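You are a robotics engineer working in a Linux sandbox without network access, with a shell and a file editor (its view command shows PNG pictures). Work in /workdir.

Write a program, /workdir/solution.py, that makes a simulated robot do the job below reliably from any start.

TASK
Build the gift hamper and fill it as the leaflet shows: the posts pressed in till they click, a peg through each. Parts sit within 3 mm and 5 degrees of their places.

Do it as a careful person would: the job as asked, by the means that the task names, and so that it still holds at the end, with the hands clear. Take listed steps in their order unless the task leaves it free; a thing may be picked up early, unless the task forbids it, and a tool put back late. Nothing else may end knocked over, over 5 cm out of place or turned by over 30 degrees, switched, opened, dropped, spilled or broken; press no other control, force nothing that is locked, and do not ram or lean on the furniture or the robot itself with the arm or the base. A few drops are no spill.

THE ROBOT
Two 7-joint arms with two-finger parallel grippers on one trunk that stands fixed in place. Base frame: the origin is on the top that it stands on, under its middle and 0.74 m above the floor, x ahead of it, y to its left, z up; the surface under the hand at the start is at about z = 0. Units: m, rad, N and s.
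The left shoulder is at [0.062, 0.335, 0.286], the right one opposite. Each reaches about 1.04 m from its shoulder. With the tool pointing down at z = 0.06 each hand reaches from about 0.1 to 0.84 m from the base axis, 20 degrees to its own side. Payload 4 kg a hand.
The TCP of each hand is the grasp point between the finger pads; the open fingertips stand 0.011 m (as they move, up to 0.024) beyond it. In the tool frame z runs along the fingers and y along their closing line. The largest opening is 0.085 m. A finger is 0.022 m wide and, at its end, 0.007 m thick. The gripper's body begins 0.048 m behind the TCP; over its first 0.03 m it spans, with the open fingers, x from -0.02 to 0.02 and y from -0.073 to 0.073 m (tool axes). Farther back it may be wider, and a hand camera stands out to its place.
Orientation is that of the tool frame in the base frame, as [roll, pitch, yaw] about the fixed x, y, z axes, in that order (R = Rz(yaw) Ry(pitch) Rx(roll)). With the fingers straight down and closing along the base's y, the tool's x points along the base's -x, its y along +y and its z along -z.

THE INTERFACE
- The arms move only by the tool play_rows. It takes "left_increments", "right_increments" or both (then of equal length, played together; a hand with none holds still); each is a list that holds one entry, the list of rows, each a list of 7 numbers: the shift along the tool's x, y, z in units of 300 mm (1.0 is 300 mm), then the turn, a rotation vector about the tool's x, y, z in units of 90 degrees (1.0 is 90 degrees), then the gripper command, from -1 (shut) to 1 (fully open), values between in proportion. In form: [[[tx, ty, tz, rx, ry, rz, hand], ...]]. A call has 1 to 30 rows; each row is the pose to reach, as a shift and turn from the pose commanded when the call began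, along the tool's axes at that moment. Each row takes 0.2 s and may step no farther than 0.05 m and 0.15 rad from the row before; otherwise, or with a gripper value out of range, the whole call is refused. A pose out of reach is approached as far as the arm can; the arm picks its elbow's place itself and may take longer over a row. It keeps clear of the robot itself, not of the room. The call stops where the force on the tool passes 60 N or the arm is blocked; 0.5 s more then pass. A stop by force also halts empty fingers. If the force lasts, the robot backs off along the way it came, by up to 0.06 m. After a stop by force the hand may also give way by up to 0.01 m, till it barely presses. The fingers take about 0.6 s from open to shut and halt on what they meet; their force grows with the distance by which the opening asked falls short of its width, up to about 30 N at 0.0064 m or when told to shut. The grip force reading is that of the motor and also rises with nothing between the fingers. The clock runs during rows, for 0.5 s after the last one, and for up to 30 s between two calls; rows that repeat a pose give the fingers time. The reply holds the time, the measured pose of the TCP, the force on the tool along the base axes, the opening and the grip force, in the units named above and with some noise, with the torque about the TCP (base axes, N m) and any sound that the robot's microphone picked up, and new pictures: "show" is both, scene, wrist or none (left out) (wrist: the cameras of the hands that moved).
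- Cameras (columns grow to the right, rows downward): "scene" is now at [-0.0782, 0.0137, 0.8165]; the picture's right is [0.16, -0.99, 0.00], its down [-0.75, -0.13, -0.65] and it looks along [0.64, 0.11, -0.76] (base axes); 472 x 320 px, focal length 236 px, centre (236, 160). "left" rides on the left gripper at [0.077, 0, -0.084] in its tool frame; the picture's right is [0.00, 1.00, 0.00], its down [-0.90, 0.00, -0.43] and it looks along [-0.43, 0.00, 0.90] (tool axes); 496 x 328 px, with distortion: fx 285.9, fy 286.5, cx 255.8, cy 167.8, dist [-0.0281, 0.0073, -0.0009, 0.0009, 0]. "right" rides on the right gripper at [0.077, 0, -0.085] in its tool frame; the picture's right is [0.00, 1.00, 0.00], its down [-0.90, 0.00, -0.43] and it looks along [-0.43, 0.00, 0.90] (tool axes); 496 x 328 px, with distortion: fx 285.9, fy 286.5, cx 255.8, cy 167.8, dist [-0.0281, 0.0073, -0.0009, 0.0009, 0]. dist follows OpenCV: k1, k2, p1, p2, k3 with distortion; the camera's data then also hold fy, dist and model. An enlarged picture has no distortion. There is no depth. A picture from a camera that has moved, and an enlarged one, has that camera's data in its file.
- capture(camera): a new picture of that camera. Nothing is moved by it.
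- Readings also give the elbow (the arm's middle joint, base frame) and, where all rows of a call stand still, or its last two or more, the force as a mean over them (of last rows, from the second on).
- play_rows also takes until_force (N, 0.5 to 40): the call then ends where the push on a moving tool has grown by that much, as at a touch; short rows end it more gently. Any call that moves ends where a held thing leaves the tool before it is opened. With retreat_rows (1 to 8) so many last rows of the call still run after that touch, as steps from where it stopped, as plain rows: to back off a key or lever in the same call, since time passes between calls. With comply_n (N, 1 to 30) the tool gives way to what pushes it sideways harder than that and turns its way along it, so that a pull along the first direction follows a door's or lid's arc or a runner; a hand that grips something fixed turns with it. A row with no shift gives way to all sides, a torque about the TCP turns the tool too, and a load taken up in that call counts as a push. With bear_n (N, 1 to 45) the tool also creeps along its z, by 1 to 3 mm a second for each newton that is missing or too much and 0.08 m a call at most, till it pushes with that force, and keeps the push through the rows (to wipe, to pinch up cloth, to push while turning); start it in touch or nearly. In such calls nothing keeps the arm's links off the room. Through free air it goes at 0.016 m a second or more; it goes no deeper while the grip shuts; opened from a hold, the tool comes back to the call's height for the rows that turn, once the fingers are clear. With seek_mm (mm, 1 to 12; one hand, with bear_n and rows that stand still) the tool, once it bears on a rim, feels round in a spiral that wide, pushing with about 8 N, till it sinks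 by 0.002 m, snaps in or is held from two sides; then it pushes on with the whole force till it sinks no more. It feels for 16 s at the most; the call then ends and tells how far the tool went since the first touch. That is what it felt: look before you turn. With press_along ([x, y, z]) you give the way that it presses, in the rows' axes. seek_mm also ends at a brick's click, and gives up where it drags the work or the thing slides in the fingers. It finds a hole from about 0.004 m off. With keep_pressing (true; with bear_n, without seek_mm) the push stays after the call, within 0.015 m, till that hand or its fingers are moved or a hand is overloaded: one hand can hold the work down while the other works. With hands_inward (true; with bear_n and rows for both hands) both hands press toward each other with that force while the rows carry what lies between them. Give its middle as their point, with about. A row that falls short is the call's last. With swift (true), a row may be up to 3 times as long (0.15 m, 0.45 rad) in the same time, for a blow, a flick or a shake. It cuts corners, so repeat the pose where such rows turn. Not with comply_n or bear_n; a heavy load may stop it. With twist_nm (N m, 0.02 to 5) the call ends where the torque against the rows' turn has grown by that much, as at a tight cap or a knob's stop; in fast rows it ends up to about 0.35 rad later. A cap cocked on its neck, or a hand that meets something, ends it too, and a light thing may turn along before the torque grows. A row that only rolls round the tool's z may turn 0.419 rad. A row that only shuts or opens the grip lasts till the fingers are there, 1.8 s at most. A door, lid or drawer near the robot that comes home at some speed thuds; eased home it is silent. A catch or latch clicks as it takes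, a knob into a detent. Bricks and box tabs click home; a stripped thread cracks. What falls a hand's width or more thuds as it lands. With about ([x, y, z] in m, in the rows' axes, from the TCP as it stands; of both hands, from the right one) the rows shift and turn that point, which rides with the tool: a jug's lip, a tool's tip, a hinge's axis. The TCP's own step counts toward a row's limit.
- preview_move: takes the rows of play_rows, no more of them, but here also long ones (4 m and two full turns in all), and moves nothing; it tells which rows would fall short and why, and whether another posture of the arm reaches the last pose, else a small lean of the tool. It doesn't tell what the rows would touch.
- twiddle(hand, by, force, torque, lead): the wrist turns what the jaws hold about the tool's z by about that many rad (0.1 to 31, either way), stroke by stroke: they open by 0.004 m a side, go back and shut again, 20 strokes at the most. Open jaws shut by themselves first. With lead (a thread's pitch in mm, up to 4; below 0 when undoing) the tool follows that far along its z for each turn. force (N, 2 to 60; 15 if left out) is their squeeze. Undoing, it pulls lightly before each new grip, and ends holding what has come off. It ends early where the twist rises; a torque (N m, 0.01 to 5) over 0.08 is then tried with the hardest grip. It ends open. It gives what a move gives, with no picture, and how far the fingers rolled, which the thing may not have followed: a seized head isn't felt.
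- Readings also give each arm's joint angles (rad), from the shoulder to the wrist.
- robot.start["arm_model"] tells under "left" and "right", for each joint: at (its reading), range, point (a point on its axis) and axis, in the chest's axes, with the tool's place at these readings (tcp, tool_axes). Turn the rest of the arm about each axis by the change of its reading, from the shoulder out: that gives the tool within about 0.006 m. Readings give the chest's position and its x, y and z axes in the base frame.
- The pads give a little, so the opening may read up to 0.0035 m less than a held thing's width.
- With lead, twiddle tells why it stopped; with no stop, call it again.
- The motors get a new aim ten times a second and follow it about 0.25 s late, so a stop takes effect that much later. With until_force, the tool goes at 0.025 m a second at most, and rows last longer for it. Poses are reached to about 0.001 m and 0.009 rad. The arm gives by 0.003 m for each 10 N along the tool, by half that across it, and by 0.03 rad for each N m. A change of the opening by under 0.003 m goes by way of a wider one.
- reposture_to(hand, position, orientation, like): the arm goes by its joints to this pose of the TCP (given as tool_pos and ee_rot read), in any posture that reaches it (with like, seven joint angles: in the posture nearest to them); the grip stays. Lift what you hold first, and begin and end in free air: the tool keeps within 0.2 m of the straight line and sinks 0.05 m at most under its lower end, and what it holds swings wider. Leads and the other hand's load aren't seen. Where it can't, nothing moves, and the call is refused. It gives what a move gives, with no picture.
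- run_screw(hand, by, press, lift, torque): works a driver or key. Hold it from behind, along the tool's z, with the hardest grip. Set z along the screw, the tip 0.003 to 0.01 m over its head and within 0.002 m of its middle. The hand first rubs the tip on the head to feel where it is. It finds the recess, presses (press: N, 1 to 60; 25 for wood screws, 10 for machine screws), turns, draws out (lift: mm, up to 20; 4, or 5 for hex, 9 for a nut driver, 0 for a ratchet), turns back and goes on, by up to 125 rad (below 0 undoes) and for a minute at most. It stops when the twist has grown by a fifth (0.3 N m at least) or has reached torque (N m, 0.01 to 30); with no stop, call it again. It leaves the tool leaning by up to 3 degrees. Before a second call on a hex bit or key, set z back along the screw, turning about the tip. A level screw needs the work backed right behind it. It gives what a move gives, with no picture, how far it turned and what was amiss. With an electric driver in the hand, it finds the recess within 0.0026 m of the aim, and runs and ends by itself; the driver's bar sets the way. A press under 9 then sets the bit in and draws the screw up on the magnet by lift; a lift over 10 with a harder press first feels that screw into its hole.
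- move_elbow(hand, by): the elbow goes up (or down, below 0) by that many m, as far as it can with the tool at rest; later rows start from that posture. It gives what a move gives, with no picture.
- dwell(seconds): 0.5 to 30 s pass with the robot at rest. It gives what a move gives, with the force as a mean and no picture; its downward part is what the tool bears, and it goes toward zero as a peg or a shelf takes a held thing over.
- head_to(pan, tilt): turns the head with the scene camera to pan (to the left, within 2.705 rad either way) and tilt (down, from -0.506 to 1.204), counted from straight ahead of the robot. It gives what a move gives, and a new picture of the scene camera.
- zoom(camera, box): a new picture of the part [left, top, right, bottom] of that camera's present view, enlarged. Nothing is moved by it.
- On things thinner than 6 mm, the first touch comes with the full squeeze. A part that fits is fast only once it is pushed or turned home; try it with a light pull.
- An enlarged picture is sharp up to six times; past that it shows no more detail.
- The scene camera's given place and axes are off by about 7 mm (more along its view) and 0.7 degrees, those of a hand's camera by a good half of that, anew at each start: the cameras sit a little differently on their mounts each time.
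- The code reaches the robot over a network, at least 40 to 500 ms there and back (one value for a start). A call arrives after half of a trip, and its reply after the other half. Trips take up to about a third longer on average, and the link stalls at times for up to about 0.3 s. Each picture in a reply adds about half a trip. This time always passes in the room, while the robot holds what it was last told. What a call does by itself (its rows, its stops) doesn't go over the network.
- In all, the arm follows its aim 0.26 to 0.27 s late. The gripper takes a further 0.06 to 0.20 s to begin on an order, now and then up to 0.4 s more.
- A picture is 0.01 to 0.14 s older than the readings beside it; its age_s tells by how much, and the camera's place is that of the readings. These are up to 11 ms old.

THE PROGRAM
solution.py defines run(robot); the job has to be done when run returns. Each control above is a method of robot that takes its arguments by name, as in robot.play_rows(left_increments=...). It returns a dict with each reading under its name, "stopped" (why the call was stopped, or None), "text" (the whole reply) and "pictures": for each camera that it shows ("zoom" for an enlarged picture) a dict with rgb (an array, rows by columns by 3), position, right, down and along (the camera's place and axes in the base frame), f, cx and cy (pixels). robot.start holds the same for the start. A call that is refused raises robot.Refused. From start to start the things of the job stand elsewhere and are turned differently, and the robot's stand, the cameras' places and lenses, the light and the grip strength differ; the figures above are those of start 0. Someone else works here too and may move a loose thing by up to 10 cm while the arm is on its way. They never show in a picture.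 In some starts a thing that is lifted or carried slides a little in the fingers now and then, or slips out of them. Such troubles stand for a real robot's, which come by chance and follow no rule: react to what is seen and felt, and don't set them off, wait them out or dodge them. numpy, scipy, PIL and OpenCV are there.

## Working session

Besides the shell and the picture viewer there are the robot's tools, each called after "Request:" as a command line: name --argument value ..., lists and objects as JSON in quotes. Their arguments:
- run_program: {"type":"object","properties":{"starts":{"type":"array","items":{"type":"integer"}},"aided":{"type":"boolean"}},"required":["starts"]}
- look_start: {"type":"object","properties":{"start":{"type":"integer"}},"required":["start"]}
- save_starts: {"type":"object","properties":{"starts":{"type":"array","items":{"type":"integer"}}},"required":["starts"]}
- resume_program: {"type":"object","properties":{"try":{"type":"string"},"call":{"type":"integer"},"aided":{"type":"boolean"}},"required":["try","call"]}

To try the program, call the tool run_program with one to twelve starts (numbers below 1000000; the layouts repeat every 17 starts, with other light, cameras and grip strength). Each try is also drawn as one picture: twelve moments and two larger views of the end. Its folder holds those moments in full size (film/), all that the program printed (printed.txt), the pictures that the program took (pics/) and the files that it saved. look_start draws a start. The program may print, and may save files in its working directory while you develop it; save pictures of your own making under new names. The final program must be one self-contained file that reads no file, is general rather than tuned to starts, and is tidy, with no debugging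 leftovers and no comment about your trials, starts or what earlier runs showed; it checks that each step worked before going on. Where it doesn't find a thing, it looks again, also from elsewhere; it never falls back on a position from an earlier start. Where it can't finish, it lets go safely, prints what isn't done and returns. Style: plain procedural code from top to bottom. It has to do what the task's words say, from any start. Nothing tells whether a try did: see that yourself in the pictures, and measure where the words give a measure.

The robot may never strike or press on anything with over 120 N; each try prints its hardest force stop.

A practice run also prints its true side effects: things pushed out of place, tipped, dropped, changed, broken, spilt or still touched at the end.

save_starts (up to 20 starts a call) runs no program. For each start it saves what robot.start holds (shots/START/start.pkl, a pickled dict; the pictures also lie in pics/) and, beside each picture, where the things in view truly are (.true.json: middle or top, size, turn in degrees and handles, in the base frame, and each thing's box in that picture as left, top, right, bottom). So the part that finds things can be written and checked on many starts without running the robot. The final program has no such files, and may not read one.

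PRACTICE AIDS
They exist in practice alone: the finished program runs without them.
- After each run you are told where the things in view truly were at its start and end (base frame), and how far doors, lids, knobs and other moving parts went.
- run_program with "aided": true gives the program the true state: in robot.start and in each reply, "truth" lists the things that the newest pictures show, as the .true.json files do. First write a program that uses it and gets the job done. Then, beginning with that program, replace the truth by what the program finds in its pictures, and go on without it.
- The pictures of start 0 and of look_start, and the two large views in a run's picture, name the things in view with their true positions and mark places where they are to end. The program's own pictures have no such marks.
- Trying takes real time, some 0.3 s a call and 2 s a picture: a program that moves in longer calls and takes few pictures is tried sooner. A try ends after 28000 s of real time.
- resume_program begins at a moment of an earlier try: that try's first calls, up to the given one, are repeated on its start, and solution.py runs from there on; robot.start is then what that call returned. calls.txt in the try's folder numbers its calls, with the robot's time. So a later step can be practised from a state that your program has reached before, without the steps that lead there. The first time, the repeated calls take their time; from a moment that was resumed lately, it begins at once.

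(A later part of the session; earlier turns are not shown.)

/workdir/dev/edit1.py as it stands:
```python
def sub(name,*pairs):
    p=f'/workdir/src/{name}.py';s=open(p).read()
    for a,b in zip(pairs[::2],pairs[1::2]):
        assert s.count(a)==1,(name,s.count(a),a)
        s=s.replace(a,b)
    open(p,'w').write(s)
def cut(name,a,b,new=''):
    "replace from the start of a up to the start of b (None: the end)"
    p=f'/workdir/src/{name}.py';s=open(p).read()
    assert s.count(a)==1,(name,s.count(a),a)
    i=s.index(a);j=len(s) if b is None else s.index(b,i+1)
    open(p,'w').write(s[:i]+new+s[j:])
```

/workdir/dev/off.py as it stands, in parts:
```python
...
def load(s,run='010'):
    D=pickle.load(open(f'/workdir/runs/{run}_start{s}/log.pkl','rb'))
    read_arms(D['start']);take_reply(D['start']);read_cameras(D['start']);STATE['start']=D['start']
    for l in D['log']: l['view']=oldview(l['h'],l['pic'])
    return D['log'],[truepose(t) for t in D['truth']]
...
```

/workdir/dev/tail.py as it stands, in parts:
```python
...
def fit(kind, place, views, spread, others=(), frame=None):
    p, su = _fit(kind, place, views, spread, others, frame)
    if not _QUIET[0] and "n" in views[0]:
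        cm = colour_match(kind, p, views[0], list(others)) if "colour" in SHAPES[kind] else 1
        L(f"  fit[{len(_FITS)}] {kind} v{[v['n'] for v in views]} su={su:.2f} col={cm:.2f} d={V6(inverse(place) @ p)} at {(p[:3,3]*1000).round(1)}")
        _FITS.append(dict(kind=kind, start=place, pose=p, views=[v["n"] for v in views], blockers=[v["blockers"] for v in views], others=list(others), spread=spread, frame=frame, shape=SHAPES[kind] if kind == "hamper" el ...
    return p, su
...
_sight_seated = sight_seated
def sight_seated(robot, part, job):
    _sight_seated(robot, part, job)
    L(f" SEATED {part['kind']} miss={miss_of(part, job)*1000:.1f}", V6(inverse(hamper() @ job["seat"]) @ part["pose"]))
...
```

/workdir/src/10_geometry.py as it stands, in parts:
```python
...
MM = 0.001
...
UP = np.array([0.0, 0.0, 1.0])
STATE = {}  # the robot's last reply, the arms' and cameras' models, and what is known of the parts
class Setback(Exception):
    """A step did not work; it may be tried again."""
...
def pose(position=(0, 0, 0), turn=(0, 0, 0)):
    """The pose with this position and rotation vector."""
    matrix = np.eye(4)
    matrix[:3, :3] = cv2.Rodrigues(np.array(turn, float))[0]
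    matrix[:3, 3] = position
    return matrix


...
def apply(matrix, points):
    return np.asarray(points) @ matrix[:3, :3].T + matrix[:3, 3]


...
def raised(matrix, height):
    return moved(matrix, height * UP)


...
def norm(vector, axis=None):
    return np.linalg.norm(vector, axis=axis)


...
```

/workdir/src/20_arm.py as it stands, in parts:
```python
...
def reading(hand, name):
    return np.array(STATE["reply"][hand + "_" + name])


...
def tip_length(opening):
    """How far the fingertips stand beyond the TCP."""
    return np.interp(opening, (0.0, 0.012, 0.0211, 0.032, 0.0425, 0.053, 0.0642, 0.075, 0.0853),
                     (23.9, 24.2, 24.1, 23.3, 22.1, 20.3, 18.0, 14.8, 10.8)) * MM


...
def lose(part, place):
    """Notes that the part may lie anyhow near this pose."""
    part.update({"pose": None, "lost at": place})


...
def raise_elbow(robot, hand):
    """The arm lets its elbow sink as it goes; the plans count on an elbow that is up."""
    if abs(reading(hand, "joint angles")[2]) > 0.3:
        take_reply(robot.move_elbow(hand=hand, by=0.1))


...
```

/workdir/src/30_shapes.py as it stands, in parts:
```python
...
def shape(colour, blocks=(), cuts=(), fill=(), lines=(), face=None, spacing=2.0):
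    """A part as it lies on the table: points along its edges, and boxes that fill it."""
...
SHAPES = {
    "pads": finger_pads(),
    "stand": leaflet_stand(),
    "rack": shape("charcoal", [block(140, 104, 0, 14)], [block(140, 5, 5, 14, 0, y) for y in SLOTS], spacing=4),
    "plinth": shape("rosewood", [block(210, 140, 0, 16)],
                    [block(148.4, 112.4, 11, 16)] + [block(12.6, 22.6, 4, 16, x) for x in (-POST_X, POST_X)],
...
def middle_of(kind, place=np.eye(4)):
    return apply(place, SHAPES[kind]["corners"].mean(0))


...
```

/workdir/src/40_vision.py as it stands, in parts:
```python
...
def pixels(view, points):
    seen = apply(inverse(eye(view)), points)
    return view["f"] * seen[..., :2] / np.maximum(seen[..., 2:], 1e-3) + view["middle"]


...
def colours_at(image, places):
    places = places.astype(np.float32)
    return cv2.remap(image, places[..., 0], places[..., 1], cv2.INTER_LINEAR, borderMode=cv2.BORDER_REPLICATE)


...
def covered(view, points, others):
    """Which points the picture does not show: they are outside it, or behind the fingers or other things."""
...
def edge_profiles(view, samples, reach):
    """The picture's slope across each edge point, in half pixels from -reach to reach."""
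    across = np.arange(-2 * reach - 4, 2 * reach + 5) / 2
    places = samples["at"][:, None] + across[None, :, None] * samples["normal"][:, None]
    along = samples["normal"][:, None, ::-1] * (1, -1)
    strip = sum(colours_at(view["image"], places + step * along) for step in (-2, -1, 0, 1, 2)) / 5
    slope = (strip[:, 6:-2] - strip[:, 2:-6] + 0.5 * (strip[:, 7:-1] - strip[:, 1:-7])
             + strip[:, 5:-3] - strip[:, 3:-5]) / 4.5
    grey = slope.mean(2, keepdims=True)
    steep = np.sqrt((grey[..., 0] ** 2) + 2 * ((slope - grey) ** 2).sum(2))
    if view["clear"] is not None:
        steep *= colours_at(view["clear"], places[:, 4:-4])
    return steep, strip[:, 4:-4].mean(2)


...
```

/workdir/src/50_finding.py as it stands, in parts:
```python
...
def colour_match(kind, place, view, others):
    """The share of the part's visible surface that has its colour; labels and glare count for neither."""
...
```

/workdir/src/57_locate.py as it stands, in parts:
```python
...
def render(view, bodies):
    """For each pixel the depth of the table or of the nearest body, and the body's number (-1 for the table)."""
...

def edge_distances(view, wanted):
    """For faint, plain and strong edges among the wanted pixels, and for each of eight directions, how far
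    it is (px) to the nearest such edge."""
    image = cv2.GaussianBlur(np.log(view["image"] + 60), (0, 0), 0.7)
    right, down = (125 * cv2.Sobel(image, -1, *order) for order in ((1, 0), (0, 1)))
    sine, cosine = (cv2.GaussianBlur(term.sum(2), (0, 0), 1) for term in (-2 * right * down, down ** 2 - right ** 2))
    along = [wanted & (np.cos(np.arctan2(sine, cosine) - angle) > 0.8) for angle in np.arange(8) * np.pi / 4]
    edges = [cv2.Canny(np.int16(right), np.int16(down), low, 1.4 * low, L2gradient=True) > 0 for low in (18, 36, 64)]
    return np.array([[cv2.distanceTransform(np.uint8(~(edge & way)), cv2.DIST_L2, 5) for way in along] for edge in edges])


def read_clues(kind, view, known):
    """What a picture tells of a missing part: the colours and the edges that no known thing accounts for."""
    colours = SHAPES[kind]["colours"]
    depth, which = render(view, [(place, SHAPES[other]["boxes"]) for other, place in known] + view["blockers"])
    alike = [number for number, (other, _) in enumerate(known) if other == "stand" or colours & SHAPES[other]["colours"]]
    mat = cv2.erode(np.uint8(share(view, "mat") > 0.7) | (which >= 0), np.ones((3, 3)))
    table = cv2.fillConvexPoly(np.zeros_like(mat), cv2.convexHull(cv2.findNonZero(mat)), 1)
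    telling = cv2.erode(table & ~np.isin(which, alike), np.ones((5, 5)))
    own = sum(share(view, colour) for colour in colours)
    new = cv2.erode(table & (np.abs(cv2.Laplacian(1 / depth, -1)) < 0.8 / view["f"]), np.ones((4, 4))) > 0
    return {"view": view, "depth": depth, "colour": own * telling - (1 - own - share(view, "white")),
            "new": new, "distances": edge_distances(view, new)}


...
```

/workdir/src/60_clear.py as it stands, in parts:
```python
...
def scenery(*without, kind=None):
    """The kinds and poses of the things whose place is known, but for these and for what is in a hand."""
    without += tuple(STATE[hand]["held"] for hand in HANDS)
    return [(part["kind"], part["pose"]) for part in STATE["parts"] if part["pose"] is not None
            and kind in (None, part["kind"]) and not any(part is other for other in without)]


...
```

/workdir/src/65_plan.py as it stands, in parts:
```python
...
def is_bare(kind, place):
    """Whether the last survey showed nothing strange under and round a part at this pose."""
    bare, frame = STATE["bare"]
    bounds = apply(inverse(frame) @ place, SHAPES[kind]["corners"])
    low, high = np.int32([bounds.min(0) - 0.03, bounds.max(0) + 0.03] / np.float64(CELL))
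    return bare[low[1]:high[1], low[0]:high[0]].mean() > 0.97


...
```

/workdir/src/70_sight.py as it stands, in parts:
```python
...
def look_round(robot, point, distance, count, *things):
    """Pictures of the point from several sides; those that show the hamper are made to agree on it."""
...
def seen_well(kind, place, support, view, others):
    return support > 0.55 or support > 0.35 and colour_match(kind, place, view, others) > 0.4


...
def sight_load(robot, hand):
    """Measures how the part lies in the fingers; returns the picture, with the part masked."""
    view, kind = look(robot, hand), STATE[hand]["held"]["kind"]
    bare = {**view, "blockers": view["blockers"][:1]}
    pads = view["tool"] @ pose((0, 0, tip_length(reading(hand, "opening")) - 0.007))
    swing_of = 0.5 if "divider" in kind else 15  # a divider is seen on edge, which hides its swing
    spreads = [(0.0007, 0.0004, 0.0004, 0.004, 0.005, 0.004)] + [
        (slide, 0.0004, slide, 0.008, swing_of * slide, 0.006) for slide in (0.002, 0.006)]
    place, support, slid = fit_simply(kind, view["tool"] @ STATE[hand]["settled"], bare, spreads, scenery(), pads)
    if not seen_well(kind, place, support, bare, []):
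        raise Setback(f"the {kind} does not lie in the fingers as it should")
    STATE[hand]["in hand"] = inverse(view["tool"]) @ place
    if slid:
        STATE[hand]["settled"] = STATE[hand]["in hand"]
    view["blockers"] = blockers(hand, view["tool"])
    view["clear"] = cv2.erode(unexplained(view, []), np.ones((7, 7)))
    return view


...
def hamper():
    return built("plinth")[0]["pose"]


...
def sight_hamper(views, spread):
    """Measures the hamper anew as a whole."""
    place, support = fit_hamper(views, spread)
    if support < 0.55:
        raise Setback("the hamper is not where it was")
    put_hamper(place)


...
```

View /workdir/pics/a.png

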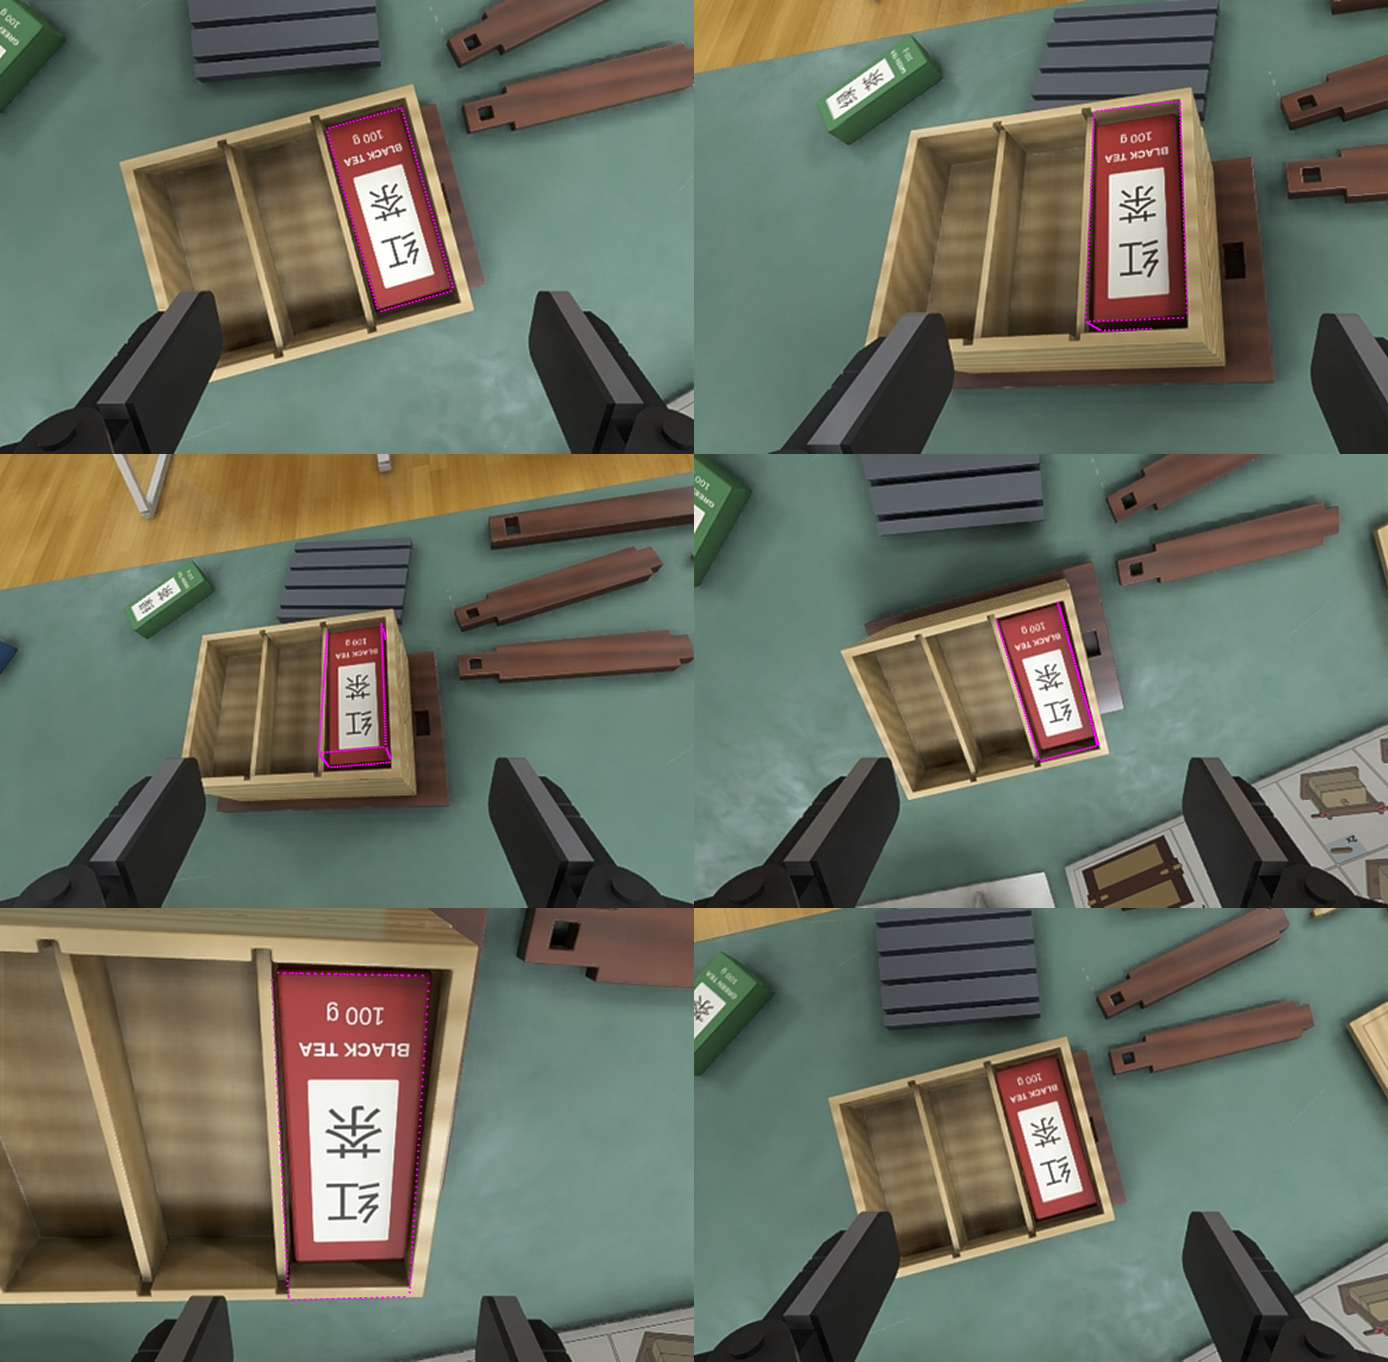

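```bash
cd /workdir && export OMP_NUM_THREADS=1 OPENBLAS_NUM_THREADS=1 && cat > /tmp/a.py <<'E'
exec(open('/workdir/dev/off.py').read())
R={0:[],1:[]}
for run in ('018_start12','018_start4','014_start5'):
  D=pickle.load(open(f'runs/{run}/log.pkl','rb'));STATE.update(D['state'])
  for f in [f for f in D['fits'] if f['kind']=='lid'][:2]:
    v={**D['views'][f['views'][0]],'blockers':f['blockers'][0],'clear':None};v['image']=v['image'].astype(np.float32)
    d=np.arange(4,14,0.05)
    for axis in (0,1):
      for sg in (-1,1):
        s=np.linspace(-45,45,40);P=np.zeros((len(d),40,3));P[...,2]=11.5;P[...,axis]=sg*((80,62)[axis]-d)[:,None];P[...,1-axis]=s
        W=apply(f['pose'],P.reshape(-1,3)*MM);ok=~covered(v,W,[]).reshape(len(d),40).any(0)
        if ok.sum()>8:
            g=colours_at(v['image'],pixels(v,W).reshape(len(d),40,2)).mean(2)[:,ok].mean(1);w=d[g<(g.min()+np.median(g))/2];R[axis].append((round(w.mean(),1),round(np.ptp(w),1)))
print(R)
E
python3 /tmp/a.py | sed 's/np.float64//g'
```

```text
{0: [((7.9), (0.8)), ((8.2), (0.9)), ((7.8), (0.8)), ((8.1), (0.8)), ((8.5), (0.9)), ((7.2), (1.6)), ((8.5), (0.8)), ((6.7), (1.4)), ((7.1), (1.0)), ((8.5), (0.8)), ((6.8), (1.5)), ((8.5), (0.7))], 1: [((8.9), (0.8)), ((8.5), (1.0)), ((8.9), (0.7)), ((8.4), (0.7)), ((8.5), (1.0)), ((8.4), (1.0)), ((8.3), (0.9)), ((8.3), (0.8)), ((8.3), (0.9)), ((8.3), (0.9)), ((8.3), (0.8)), ((8.2), (0.8))]}
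```

```bash
cd /workdir && export OMP_NUM_THREADS=1 OPENBLAS_NUM_THREADS=1 && python3 - <<'E'
exec(open('/workdir/dev/edit1.py').read())
sub('40_vision','''    if view["clear"] is not None:
        steep *= colours_at(view["clear"], places[:, 4:-4])
''','''    if view["clear"] is not None:  # an edge whose crest is masked goes with its flanks
        crest, uphill = np.indices(steep.shape)[1], np.sign(np.gradient(steep, axis=1)).astype(int)
        for _ in range(5):
            crest = np.clip(crest + np.take_along_axis(uphill, crest, 1), 0, steep.shape[1] - 1)
        steep *= np.take_along_axis(colours_at(view["clear"], places[:, 4:-4]), crest, 1)
''')
sub('57_locate','''def edge_distances(''','''def smooth_at(view, depth):
    """Which pixels of a rendered depth picture are on no edge."""
    return np.abs(cv2.Laplacian(1 / depth, -1)) < 0.8 / view["f"]


def mask_known_edges(views, known):
    """The views without the edges that the known things account for."""
    bodies = [(place, SHAPES[kind]["boxes"]) for kind, place in known]
    return [{**view, "clear": np.float32(cv2.blur(np.float32(smooth_at(view, render(view, bodies)[0])), (3, 3)) > 0.6)}
            for view in views]


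def edge_distances(''','''table & (np.abs(cv2.Laplacian(1 / depth, -1)) < 0.8 / view["f"])''','''table & smooth_at(view, depth)''')
sub('20_arm','[2]) > 0.3:','[2]) > 0.45:')
cut('70_sight','    pads = view["tool"] @','    place, support, slid','''    downward = np.arctan2(*-view["tool"][2, [0, 2]])
    pads = view["tool"] @ pose((0, 0, tip_length(reading(hand, "opening")) - 0.007), (0, downward, 0))
    swing_of = 0.5 if "divider" in kind else 15  # a divider is seen on edge, which hides its swing
    spreads = [(0.0007, 0.0004, 0.0005, 0.004, 0.005, 0.004)] + [
        (0.0014, 0.0004, slide, 0.008, swing_of * slide, 0.006) for slide in (0.002, 0.006)]
''')
cut('70_sight','def sight_seated',None,'''def fit_seated(kind, seat, views, others):
    """The part's pose and support: in its seat, unless some pose near that explains the pictures clearly better."""
    views = mask_known_edges(views, others)
    place, support = fit(kind, seat, views, (0.0015, 0.0015, 0.0003, 0.002, 0.002, 0.01), others)
    for first, wide in itertools.product(range(len(views)), (0.002, 0.005)):
        spread = (wide, wide, 0.004, 0.035, 0.035, 10 * wide)
        amiss, backing = fit(kind, raised(seat, 0.002), views[first:] + views[:first], spread, others)
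        if backing > support + 0.07:
            place, support = amiss, backing
    return place, support


def sight_seated(robot, part, job):
    """Measures, from several sides, a part that was let go in its seat."""
    kind = part["kind"]
    views = look_round(robot, middle_of(kind, hamper() @ job["seat"]), 0.24, 3, ("hamper", hamper()), (kind, part["pose"]))
    sight_hamper(views, 0.001)
    place, support = fit_seated(kind, hamper() @ job["seat"], views, scenery(part))
    if not seen_well(kind, place, support, views[0], scenery(part)):
        lose(part, part["pose"])
        raise Setback(f"the {kind} is not seen in its place")
    part["pose"] = place
''')
E
cat > dev/t17.py <<'E'
# the seated check on logged views
exec(open('/workdir/dev/off.py').read())
for run in sys.argv[1:]:
  D=pickle.load(open(f'/workdir/runs/{run}/log.pkl','rb'));STATE.update(D['state'])
  for n,f in enumerate(D['fits']):
    if tuple(f['spread'])==(0.0015, 0.0015, 0.0003, 0.002, 0.002, 0.01):
        V=[{**D['views'][k],'blockers':b,'clear':None,'image':D['views'][k]['image'].astype(np.float32)} for k,b in zip(f['views'],f['blockers'])]
        t=time.time();kind,seat,others=f['kind'],f['start'],f['others']
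        M=mask_known_edges(V,others);s0=fit(kind,seat,M,f['spread'],others)[1]
        p,su=fit_seated(kind,seat,V,others);b=SHAPES[kind]['corners']*(UP if 'jar' in kind else 1)
        far=max([(s,) for first in range(len(V)) for w in (0.002,0.005) for q,s in [fit(kind,raised(seat,.002),M[first:]+M[:first],(w,w,.004,.035,.035,10*w),others)] if norm(apply(q,b)-apply(seat,b),1).max()>0.003]+[(0,)])[0]
        print(run[-6:],n,kind.ljust(14),f"tight {s0:.2f} best {su:.2f} rival {far:.2f} col {colour_match(kind,p,V[0],others):.2f} miss {norm(apply(p,b)-apply(seat,b),1).max()*1000:.1f} {time.time()-t:.1f}s")
E
python3 dev/t17.py 018_start4 > /tmp/p1.txt & python3 dev/t17.py 018_start12; wait; cat /tmp/p1.txt
```

```text
tart12 41 deep tray      tight 0.90 best 0.90 rival 0.00 col 0.89 miss 1.4 1.6s
tart12 61 long divider   tight 0.80 best 0.80 rival 0.00 col 0.89 miss 0.6 0.9s
tart12 81 short divider  tight 0.72 best 0.72 rival 0.00 col 0.89 miss 0.3 0.8s
tart12 101 pale jar       tight 0.83 best 0.83 rival 0.00 col 0.99 miss 0.6 0.7s
tart12 121 dark jar       tight 0.74 best 0.74 rival 0.43 col 0.99 miss 1.0 0.7s
tart12 141 dark jar       tight 0.78 best 0.78 rival 0.00 col 0.99 miss 1.2 0.7s
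tart12 161 pale jar       tight 0.80 best 0.80 rival 0.00 col 0.99 miss 0.8 0.7s
tart12 181 shallow tray   tight 0.81 best 0.81 rival 0.00 col 0.94 miss 1.1 1.8s
tart12 201 plain divider  tight 0.87 best 0.87 rival 0.00 col 0.95 miss 0.4 1.0s
tart12 221 plain divider  tight 0.87 best 0.87 rival 0.57 col 0.95 miss 0.4 1.1s
tart12 241 red bar        tight 0.61 best 0.72 rival 0.72 col 0.83 miss 4.0 1.1s
tart12 269 red bar        tight 0.58 best 0.72 rival 0.72 col 0.83 miss 4.0 1.1s
tart12 289 green bar      tight 0.58 best 0.66 rival 0.68 col 0.75 miss 3.5 1.1s
tart12 309 blue bar       tight 0.63 best 0.70 rival 0.60 col 0.84 miss 2.3 1.0s
tart12 337 lid            tight 0.57 best 0.78 rival 0.78 col 0.95 miss 12.7 1.3s
start4 17 deep tray      tight 0.89 best 0.89 rival 0.00 col 0.93 miss 0.9 1.7s
start4 50 long divider   tight 0.67 best 0.81 rival 0.81 col 0.80 miss 4.3 0.9s
start4 70 short divider  tight 0.70 best 0.70 rival 0.71 col 0.91 miss 0.2 0.8s
start4 90 pale jar       tight 0.79 best 0.79 rival 0.00 col 0.99 miss 0.7 0.6s
start4 110 dark jar       tight 0.80 best 0.80 rival 0.00 col 0.99 miss 0.7 0.7s
start4 130 dark jar       tight 0.84 best 0.84 rival 0.00 col 0.99 miss 0.5 0.7s
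start4 150 pale jar       tight 0.82 best 0.82 rival 0.00 col 0.99 miss 0.6 0.8s
start4 194 shallow tray   tight 0.86 best 0.86 rival 0.00 col 0.93 miss 1.3 1.8s
start4 214 plain divider  tight 0.85 best 0.85 rival 0.00 col 0.96 miss 0.2 1.0s
start4 242 plain divider  tight 0.89 best 0.89 rival 0.81 col 0.96 miss 0.4 1.1s
start4 262 red bar        tight 0.78 best 0.78 rival 0.80 col 0.84 miss 2.3 1.0s
start4 282 green bar      tight 0.54 best 0.66 rival 0.66 col 0.74 miss 3.7 1.0s
start4 302 blue bar       tight 0.60 best 0.60 rival 0.66 col 0.80 miss 0.9 1.1s
start4 322 lid            tight 0.72 best 0.72 rival 0.44 col 0.96 miss 1.1 1.3s
start4 342 post           tight 0.80 best 0.80 rival 0.78 col 0.96 miss 2.3 1.2s
start4 377 post           tight 0.76 best 0.76 rival 0.00 col 0.64 miss 1.9 1.6s
start4 398 rail           tight 0.80 best 0.80 rival 0.00 col 0.88 miss 1.4 2.0s
start4 429 peg            tight 0.87 best 0.87 rival 0.00 col 0.91 miss 1.6 1.1s
start4 449 peg            tight 0.81 best 0.81 rival 0.00 col 0.83 miss 2.4 1.3s
```

```bash
cd /workdir; ls; ls src dev; wc -l src/*; cat mk.sh; ls runs | tail -20
```

```text
__pycache__
acc.pkl
dev
mk.sh
mont.py
pics
runs
shots
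solution.py
src
start0
tr.py
dev:
base.py
brief.sh
collect.py
dims.py
e1.py
edit1.py
holds.pkl
ins.py
layouts.pkl
lg.sh
loads.py
names.py
off.py
ortho.py
plan.py
plan2.py
prep.pkl
prep.py
show.py
src_bak_2149
src_bak_ctx5
state0.pkl
state1.pkl
state11.pkl
state13.pkl
state14.pkl
state2.pkl
state4.pkl
state7.pkl
state8.pkl
state9.pkl
t1.py
t10.py
t11.py
t12.py
t13.py
t14.py
t15.py
t16.py
t17.py
t2.py
t3.py
t4.py
t5.py
t6.py
t7.py
t8.py
t9.py
tail.py
x1.py
x2.py

src:
10_geometry.py
20_arm.py
30_shapes.py
40_vision.py
50_finding.py
55_detect.py
57_locate.py
60_clear.py
65_plan.py
68_steps.py
70_sight.py
80_handle.py
90_main.py
    90 src/10_geometry.py
   159 src/20_arm.py
   158 src/30_shapes.py
   273 src/40_vision.py
    83 src/50_finding.py
   104 src/55_detect.py
   185 src/57_locate.py
   122 src/60_clear.py
   263 src/65_plan.py
    38 src/68_steps.py
   282 src/70_sight.py
   272 src/80_handle.py
   149 src/90_main.py
  2178 total
#!/bin/bash
cd /workdir; cat src/*.py "$@" > solution.py; python3 -m py_compile solution.py
015_start14
015_start15
015_start4
015_start7
015_start8
015_start9
016_start12
016_start16
016_start4
016_start9
017_start10
017_start11
017_start12
017_start13
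017_start14
017_start15
017_start4
017_start8
018_start12
018_start4
```

```bash
cd /workdir; cat src/10_geometry* src/20_arm* src/30_shapes*
```

```text
"""Builds the gift hamper of the leaflet and fills it.

Every part is found in the wrist cameras' pictures by fitting the edges of its shape, is gripped,
measured again in the hand, set into its place by sight and feel, and checked there.
Poses are 4 x 4 matrices in the base frame, in metres; the parts' drawings are in millimetres.
"""
import itertools

import cv2
import numpy as np
from scipy.optimize import linear_sum_assignment
from scipy.spatial.transform import Rotation

MM = 0.001
HANDS = ("left", "right")
UP = np.array([0.0, 0.0, 1.0])
STATE = {}  # the robot's last reply, the arms' and cameras' models, and what is known of the parts


class Setback(Exception):
    """A step did not work; it may be tried again."""


# ---------------------------------------------------------------- poses

def pose(position=(0, 0, 0), turn=(0, 0, 0)):
    """The pose with this position and rotation vector."""
    matrix = np.eye(4)
    matrix[:3, :3] = cv2.Rodrigues(np.array(turn, float))[0]
    matrix[:3, 3] = position
    return matrix


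def flat(x, y, z=0.0, yaw=0.0):
    return pose((x, y, z), (0, 0, yaw))


def inverse(matrix):
    return np.linalg.inv(matrix)


def apply(matrix, points):
    return np.asarray(points) @ matrix[:3, :3].T + matrix[:3, 3]


def turn_of(matrix):
    return Rotation.from_matrix(matrix[:3, :3]).as_rotvec()


def yaw_of(matrix):
    return np.arctan2(matrix[1, 0], matrix[0, 0])


def moved(matrix, shift):
    """The same pose, shifted along the base's axes."""
    return pose(shift) @ matrix


def raised(matrix, height):
    return moved(matrix, height * UP)


def apart(first, second):
    """The distance and the angle between two poses."""
    return norm(first[:3, 3] - second[:3, 3]), norm(turn_of(inverse(first) @ second))


def between(start, end, part):
    """The pose this part of the way from the start to the end."""
    return moved(start @ pose(turn=part * turn_of(inverse(start) @ end)), part * (end - start)[:3, 3])


def norm(vector, axis=None):
    return np.linalg.norm(vector, axis=axis)


def unit(vector):
    return vector / norm(vector)


def about(point, turn):
    """The turn about this point."""
    return pose(point, turn) @ pose(-np.asarray(point))


def pointing_down(position, yaw=0.0, lean=0.0):
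    """A tool pose with the camera on the side that yaw points to; lean swings the fingers that way."""
    return flat(*position, yaw) @ pose(turn=(0, -lean, 0)) @ np.diag([1.0, -1.0, -1.0, 1.0])


# ---------------------------------------------------------------- the arms' kinematics

WRIST = 0.3095  # from the wrist's bending joint to the TCP
REACH = 0.728  # from the shoulder to that joint, with the elbow still a little bent


def read_arms(start):
    chest = np.array(start["chest position"])
    for hand in HANDS:
        model = start["arm_model"][hand]
        axes = np.array(model["axis"])
        tcp = pose(chest + model["tcp"], Rotation.from_matrix(np.transpose(model["tool_axes"])).as_rotvec())
        STATE[hand] = {"at": np.array(model["at"]), "range": np.array(model["range"]), "tcp": tcp,
                       "points": chest + model["point"], "axes": axes / norm(axes, 1)[:, None],
                       "asked": 0.0853, "held": None, "mount": np.eye(4)}


def forward(hand, angles):
    """The tool's pose, and each joint's point and axis, at these joint angles."""
    arm = STATE[hand]
    turn, shift, points, axes = np.eye(3), np.zeros(3), [], []
    for point, axis, change in zip(arm["points"], arm["axes"], angles - arm["at"]):
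        points.append(turn @ point + shift)
        axes.append(turn @ axis)
        turn = turn @ cv2.Rodrigues(axis * change)[0]
        shift = points[-1] - turn @ point
    whole = np.eye(4)
    whole[:3, :3], whole[:3, 3] = turn, shift
    return whole @ arm["tcp"], np.array(points), np.array(axes)


def stretch(hand, target):
    """How far the wrist is from the shoulder when the tool is at the target."""
    return norm(apply(target, (0, 0, -WRIST)) - STATE[hand]["points"][1])


def posture(hand, target):
    """Joint angles with the elbow up that put the tool at the target, or None."""
    if not 0.3 < stretch(hand, target) < REACH:
        return None
    arm = STATE[hand]
    wrist = apply(target, (0, 0, -WRIST)) - arm["points"][1]
    angles = np.array([np.arctan2(wrist[1], wrist[0]) * arm["axes"][0][2], 0.7, 0.0, 1.3, 0.0, 1.1, 0.0])
    now, _, axes = forward(hand, angles)
    angles[6] = turn_of(target @ inverse(now)) @ axes[6]
    for _ in range(40):
        now, points, axes = forward(hand, angles)
        error = np.r_[target[:3, 3] - now[:3, 3], 0.3 * turn_of(target @ inverse(now))]
        if norm(error) < 0.5 * MM:
            angles[6] = (angles[6] + np.pi) % (2 * np.pi) - np.pi
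            inside = np.minimum(angles - arm["range"][:, 0], arm["range"][:, 1] - angles)
            return angles if inside.min() > 0.12 and abs(angles[6]) < 2.75 and angles[5] > 0.15 else None
        jacobian = np.vstack([np.cross(axes, now[:3, 3] - points).T, 0.3 * axes.T])
        jacobian[:, 2] = 0
        step = jacobian.T @ np.linalg.solve(jacobian @ jacobian.T + 2e-5 * np.eye(6), error)
        angles = angles + step * min(1.0, 0.4 / np.abs(step).max())
    return None


# ---------------------------------------------------------------- moving

FULL_OPENING = 0.0853


def reading(hand, name):
    return np.array(STATE["reply"][hand + "_" + name])


def take_reply(reply):
    STATE["reply"] = reply
    STATE["clicked"] = STATE.get("clicked") or any(sound in str(reply.get("heard")) for sound in ("snap", "click"))
    for hand in HANDS:
        turn = Rotation.from_euler("xyz", reading(hand, "ee_rot")).as_rotvec()
        STATE[hand]["tool"] = pose(reading(hand, "tool_pos"), turn)
    return reply


def tool(hand):
    return STATE[hand]["tool"]


def other_hand(hand):
    return HANDS[1 - HANDS.index(hand)]


def load_pose(hand):
    return tool(hand) @ STATE[hand]["in hand"]


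def holding_at(hand, place):
    """The tool's pose that has the held part at this pose."""
    return place @ inverse(STATE[hand]["in hand"])


def tip_length(opening):
    """How far the fingertips stand beyond the TCP."""
    return np.interp(opening, (0.0, 0.012, 0.0211, 0.032, 0.0425, 0.053, 0.0642, 0.075, 0.0853),
                     (23.9, 24.2, 24.1, 23.3, 22.1, 20.3, 18.0, 14.8, 10.8)) * MM


def play(robot, hand, poses, **options):
    """Plays these tool poses as rows; returns the last reply."""
    back = inverse(tool(hand))
    grip = 2 * STATE[hand]["asked"] / FULL_OPENING - 1
    rows = [[*map(float, (back @ p)[:3, 3] / 0.3), *map(float, turn_of(back @ p) / (np.pi / 2)), float(grip)]
            for p in poses]
    reply = take_reply(robot.play_rows(**{hand + "_increments": [rows]}, **options))
    for holder in HANDS:
        part, slipped = STATE[holder]["held"], holder == hand and "left the tool" in str(reply["stopped"])
        if part and (slipped or reading(holder, "opening") < 0.0015):
            STATE[holder]["held"] = None
            lose(part, load_pose(holder))
            set_opening(robot, holder, STATE[holder]["width"])
            raise Setback(f"the {part['kind']} slipped out of the fingers")
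    return reply


def lose(part, place):
    """Notes that the part may lie anyhow near this pose."""
    part.update({"pose": None, "lost at": place})


def line(start, end, step=0.03):
    """The rows of a straight move."""
    count = int(np.max(np.divide(apart(start, end), (step, 0.13)))) + 1
    return [between(start, end, part) for part in np.arange(1, count + 1) / count]


def follow(robot, hand, rows):
    """Plays any number of rows through free air."""
    for first in range(0, len(rows), 28):
        ahead = rows[first:first + 28]
        reply = play(robot, hand, (line(tool(hand), ahead[0], 0.045) + ahead[1:])[:30])
        if reply["stopped"]:
            raise Setback("a move was stopped: " + reply["stopped"])


def shift_to(robot, hand, target):
    follow(robot, hand, line(tool(hand), target, 0.015) + [target])


def raise_elbow(robot, hand):
    """The arm lets its elbow sink as it goes; the plans count on an elbow that is up."""
    if abs(reading(hand, "joint angles")[2]) > 0.45:
        take_reply(robot.move_elbow(hand=hand, by=0.1))


def repose(robot, hand, target):
    """Takes the arm to the target by its joints, into the posture with the elbow up."""
    take_reply(robot.reposture_to(hand=hand, position=target[:3, 3].tolist(), like=posture(hand, target).tolist(),
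                                  orientation=Rotation.from_matrix(target[:3, :3]).as_euler("xyz").tolist()))


def set_opening(robot, hand, opening):
    if opening != STATE[hand]["asked"]:
        STATE[hand]["asked"] = opening
        play(robot, hand, [tool(hand)])


# ---------------------------------------------------------------- the parts' shapes

ROUNDING = 0.15  # the edges are eased, so that they show a little inside the drawing


def block(length, width, bottom, top, x=0.0, y=0.0):
    return [(x - length / 2, y - width / 2, bottom), (x + length / 2, y + width / 2, top)]


def corners(low, high):
    return np.array(list(itertools.product(*zip(low, high))))


def carve(blocks, cuts):
    """The boxes that fill the blocks less the cuts, and their outer edges as (from, to, outward)."""
    blocks, cuts = np.array(blocks, float).reshape(-1, 2, 3), np.array(cuts, float).reshape(-1, 2, 3)
    planes = [np.unique(np.r_[blocks[..., a].ravel(), cuts[..., a].ravel()]) for a in range(3)]
    middles = np.stack(np.meshgrid(*[(p[1:] + p[:-1]) / 2 for p in planes], indexing="ij"), -1)[..., None, :]
    full = [((middles > b[:, 0]) & (middles < b[:, 1])).all(-1).any(-1) for b in (blocks, cuts)]
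    full = full[0] & ~full[1]
    edges = []
    for a, b, c in ((0, 1, 2), (1, 2, 0), (2, 0, 1)):
        cells = np.pad(full.transpose(a, b, c), 1)
        for j, k in itertools.product(range(len(planes[b])), range(len(planes[c]))):
            round_edge = cells[:, j:j + 2, k:k + 2].reshape(-1, 4)
            corner = np.where(round_edge.sum(1) == 1, round_edge.argmax(1), -1)
            for which, run_of in itertools.groupby(range(len(corner)), corner.__getitem__):
                if which >= 0:
                    run_of, edge = list(run_of), np.zeros((3, 3))
                    edge[:2, a] = planes[a][run_of[0] - 1], planes[a][run_of[-1]]
                    edge[:, b] = planes[b][j], planes[b][j], 1 - 2 * (which // 2)
                    edge[:, c] = planes[c][k], planes[c][k], 1 - 2 * (which % 2)
                    edges.append(edge)
    boxes = []
    for cell in np.argwhere(full):
        if full[tuple(cell)]:
            end = cell + 1
            for a in range(3):
                while end[a] < full.shape[a] and full[tuple(map(slice, cell, end + np.eye(3, dtype=int)[a]))].all():
                    end[a] += 1
            full[tuple(map(slice, cell, end))] = False
            boxes.append([[planes[a][i[a]] for a in range(3)] for i in (cell, end)])
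    return boxes, edges


def outline(corners, height):
    """The edges of a level polygon round the part's middle."""
    corners = np.c_[corners, np.full(len(corners), height)]
    return [np.array([a, b, np.r_[(a + b)[:2] / norm((a + b)[:2]), 1]])
            for a, b in zip(corners, np.roll(corners, -1, 0))]


def ring(radius, height):
    angles = np.linspace(0, 2 * np.pi, 48, endpoint=False)
    return outline(radius * np.c_[np.cos(angles), np.sin(angles)], height)


def disc(radius, bottom, top):
    """Boxes that nearly fill a cylinder."""
    return [block(2 * radius * np.cos(a), 2 * radius * np.sin(a), bottom, top) for a in (0.3, 0.62, 0.95, 1.27)]


def shape(colour, blocks=(), cuts=(), fill=(), lines=(), face=None, spacing=2.0):
    """A part as it lies on the table: points along its edges, and boxes that fill it."""
    boxes, edges = carve(blocks, cuts) if blocks else ([], [])
    points, tangents, outward = [], [], []
    for a, b, out in edges + list(lines):
        count = max(1, int((norm(b - a) - 1) / spacing))
        for part in (np.arange(count) + 1) / (count + 1):
            points.append(a + part * (b - a) - ROUNDING * out)
            tangents.append((b - a) / norm(b - a))
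            outward.append(out)
    boxes = np.array(list(boxes) + list(fill)) * MM
    inside = np.random.default_rng(0).uniform(boxes[:, 0].min(0), boxes[:, 1].max(0), (4000, 1, 3))
    inside = inside[((inside > boxes[:, 0]) & (inside < boxes[:, 1])).all(2).any(1), 0]
    return {"colour": colour, "colours": {colour}, "inside": inside[:150], "skin": inside[:150], "boxes": boxes,
            "points": np.array(points) * MM, "tangents": np.array(tangents), "outward": np.array(outward),
            "corners": corners(boxes[:, 0].min(0), boxes[:, 1].max(0)),
            "face": boxes[:, 1, 2].max() if face is None else face * MM}


def tray(height, grooves):
    return shape("bamboo", [block(160, 124, 5, height), block(147, 111, 0, 5)],
                 [block(148, 112, 9, height)] + [block(a, b, 9, height, x) for a, b, x in grooves], spacing=3)


def tea_bar(colour):
    return shape(colour, [block(104, 43, 0, 24)])


def jar(colour, honey):
    model = shape(colour, fill=disc(23.6, 3.5, 27) + disc(19.6, 0, 41.7), face=42,
                  lines=ring(20, 42) + ring(20.1, 33) + ring(24, 3.5))
    return {**model, "colours": {colour, honey}, "skin": model["skin"] * (0.75, 0.75, 0) + 0.042 * UP}


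def peg():
    """A square bar with tapered tips."""
    half, tip = 4.65, 2.8
    eighth = (((0, half, half), (19.6, half, half), (0, 1, 1)), ((19.6, half, half), (25, tip, tip), (0.3, 1, 1)),
              ((25, 0, tip), (25, tip, tip), (1, 0, 1)), ((25, tip, 0), (25, tip, tip), (1, 1, 0)))
    return shape("bamboo", fill=[block(39, 9, 0, 9), block(50, 5.4, 1.8, 7.2)], spacing=0.7,
                 lines=[np.multiply(edge, signs) + np.outer((4.5, 4.5, 0), UP)
                        for edge in eighth for signs in itertools.product((-1, 1), repeat=3)])


def finger_pads():
    """The sharp edges of the open fingers' pads, in the tool's frame."""
    lines = (((10.8, 49.5, -25), (10.8, 49.5, 5)), ((10.8, 44.37, -25), (10.8, 44.37, 5)),
             ((10.8, 44.7, -26.2), (10.8, 49.2, -26.2)), ((-11.2, 42.85, -20), (-11.2, 42.85, 6)),
             ((-7, 42.85, 11.3), (7, 42.85, 11.3)))
    return shape("charcoal", fill=[block(20, 20, -90, -80)], spacing=1,
                 lines=[np.array([a, b, (0, 0, 0)]) * (1, side, 1) for a, b in lines for side in (-1, 1)])


def leaflet_stand():
    """A board that leans back from its foot, on a base plate."""
    foot, top, back = ([(x, y, z) for y in (-213, 213)] for x, z in ((0, 3), (150, 262), (195, 3)))
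    lines = [foot, top, back, *zip(foot, top), *zip(foot, back)]
    steps = [[(0.57 * z - 10, -225, z), (160, 225, z + 38)] for z in range(0, 266, 38)]
    return shape("white", fill=steps + [block(215, 450, 0, 4, 97)], spacing=8,
                 lines=[np.array([a, b, (0, 0, 0)]) for a, b in lines])


POST_X = 88  # the mortises, from the plinth's middle
POST_TOP = np.array([93, 0, 6]) * MM
SLOTS = (-39, -13, 13, 39)  # the rack's slots, from its middle
SHAPES = {
    "pads": finger_pads(),
    "stand": leaflet_stand(),
    "rack": shape("charcoal", [block(140, 104, 0, 14)], [block(140, 5, 5, 14, 0, y) for y in SLOTS], spacing=4),
    "plinth": shape("rosewood", [block(210, 140, 0, 16)],
                    [block(148.4, 112.4, 11, 16)] + [block(12.6, 22.6, 4, 16, x) for x in (-POST_X, POST_X)],
                    spacing=3),
    "deep tray": tray(59, [(154, 5, 0), (5, 118, 0)]),
    "shallow tray": tray(41, [(5, 118, -25.3), (5, 118, 25.3)]),
    "long divider": shape("rosewood", [block(153, 4, 0, 30)], [block(5, 4, 15, 30)]),
    "short divider": shape("rosewood", [block(117, 4, 0, 30)], [block(5, 4, 0, 15)]),
    "plain divider": shape("bamboo", [block(117, 4, 0, 25)]),
    "dark jar": jar("red", "brown"),
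    "pale jar": jar("yellow", "yellow"),
    "red bar": tea_bar("red"),
    "green bar": tea_bar("green"),
    "blue bar": tea_bar("blue"),
    "lid": shape("bamboo", [block(160, 124, 5, 11.5), block(147, 111, 0, 5)], fill=disc(9, 11.5, 28.5), face=11.5,
                 spacing=3),
    "post": shape("rosewood", [block(186, 22, 0, 12), block(140, 34, 0, 12, -11)], [block(10.4, 10, 0, 12, 78.2)]),
    "rail": shape("rosewood", [block(220, 34, 0, 14)], [block(13.2, 23.2, 0, 14, x) for x in (-POST_X, POST_X)]),
    "peg": peg(),
}


def middle_of(kind, place=np.eye(4)):
    return apply(place, SHAPES[kind]["corners"].mean(0))


def turned_over(kind):
    return about(middle_of(kind), (np.pi, 0, 0))
```

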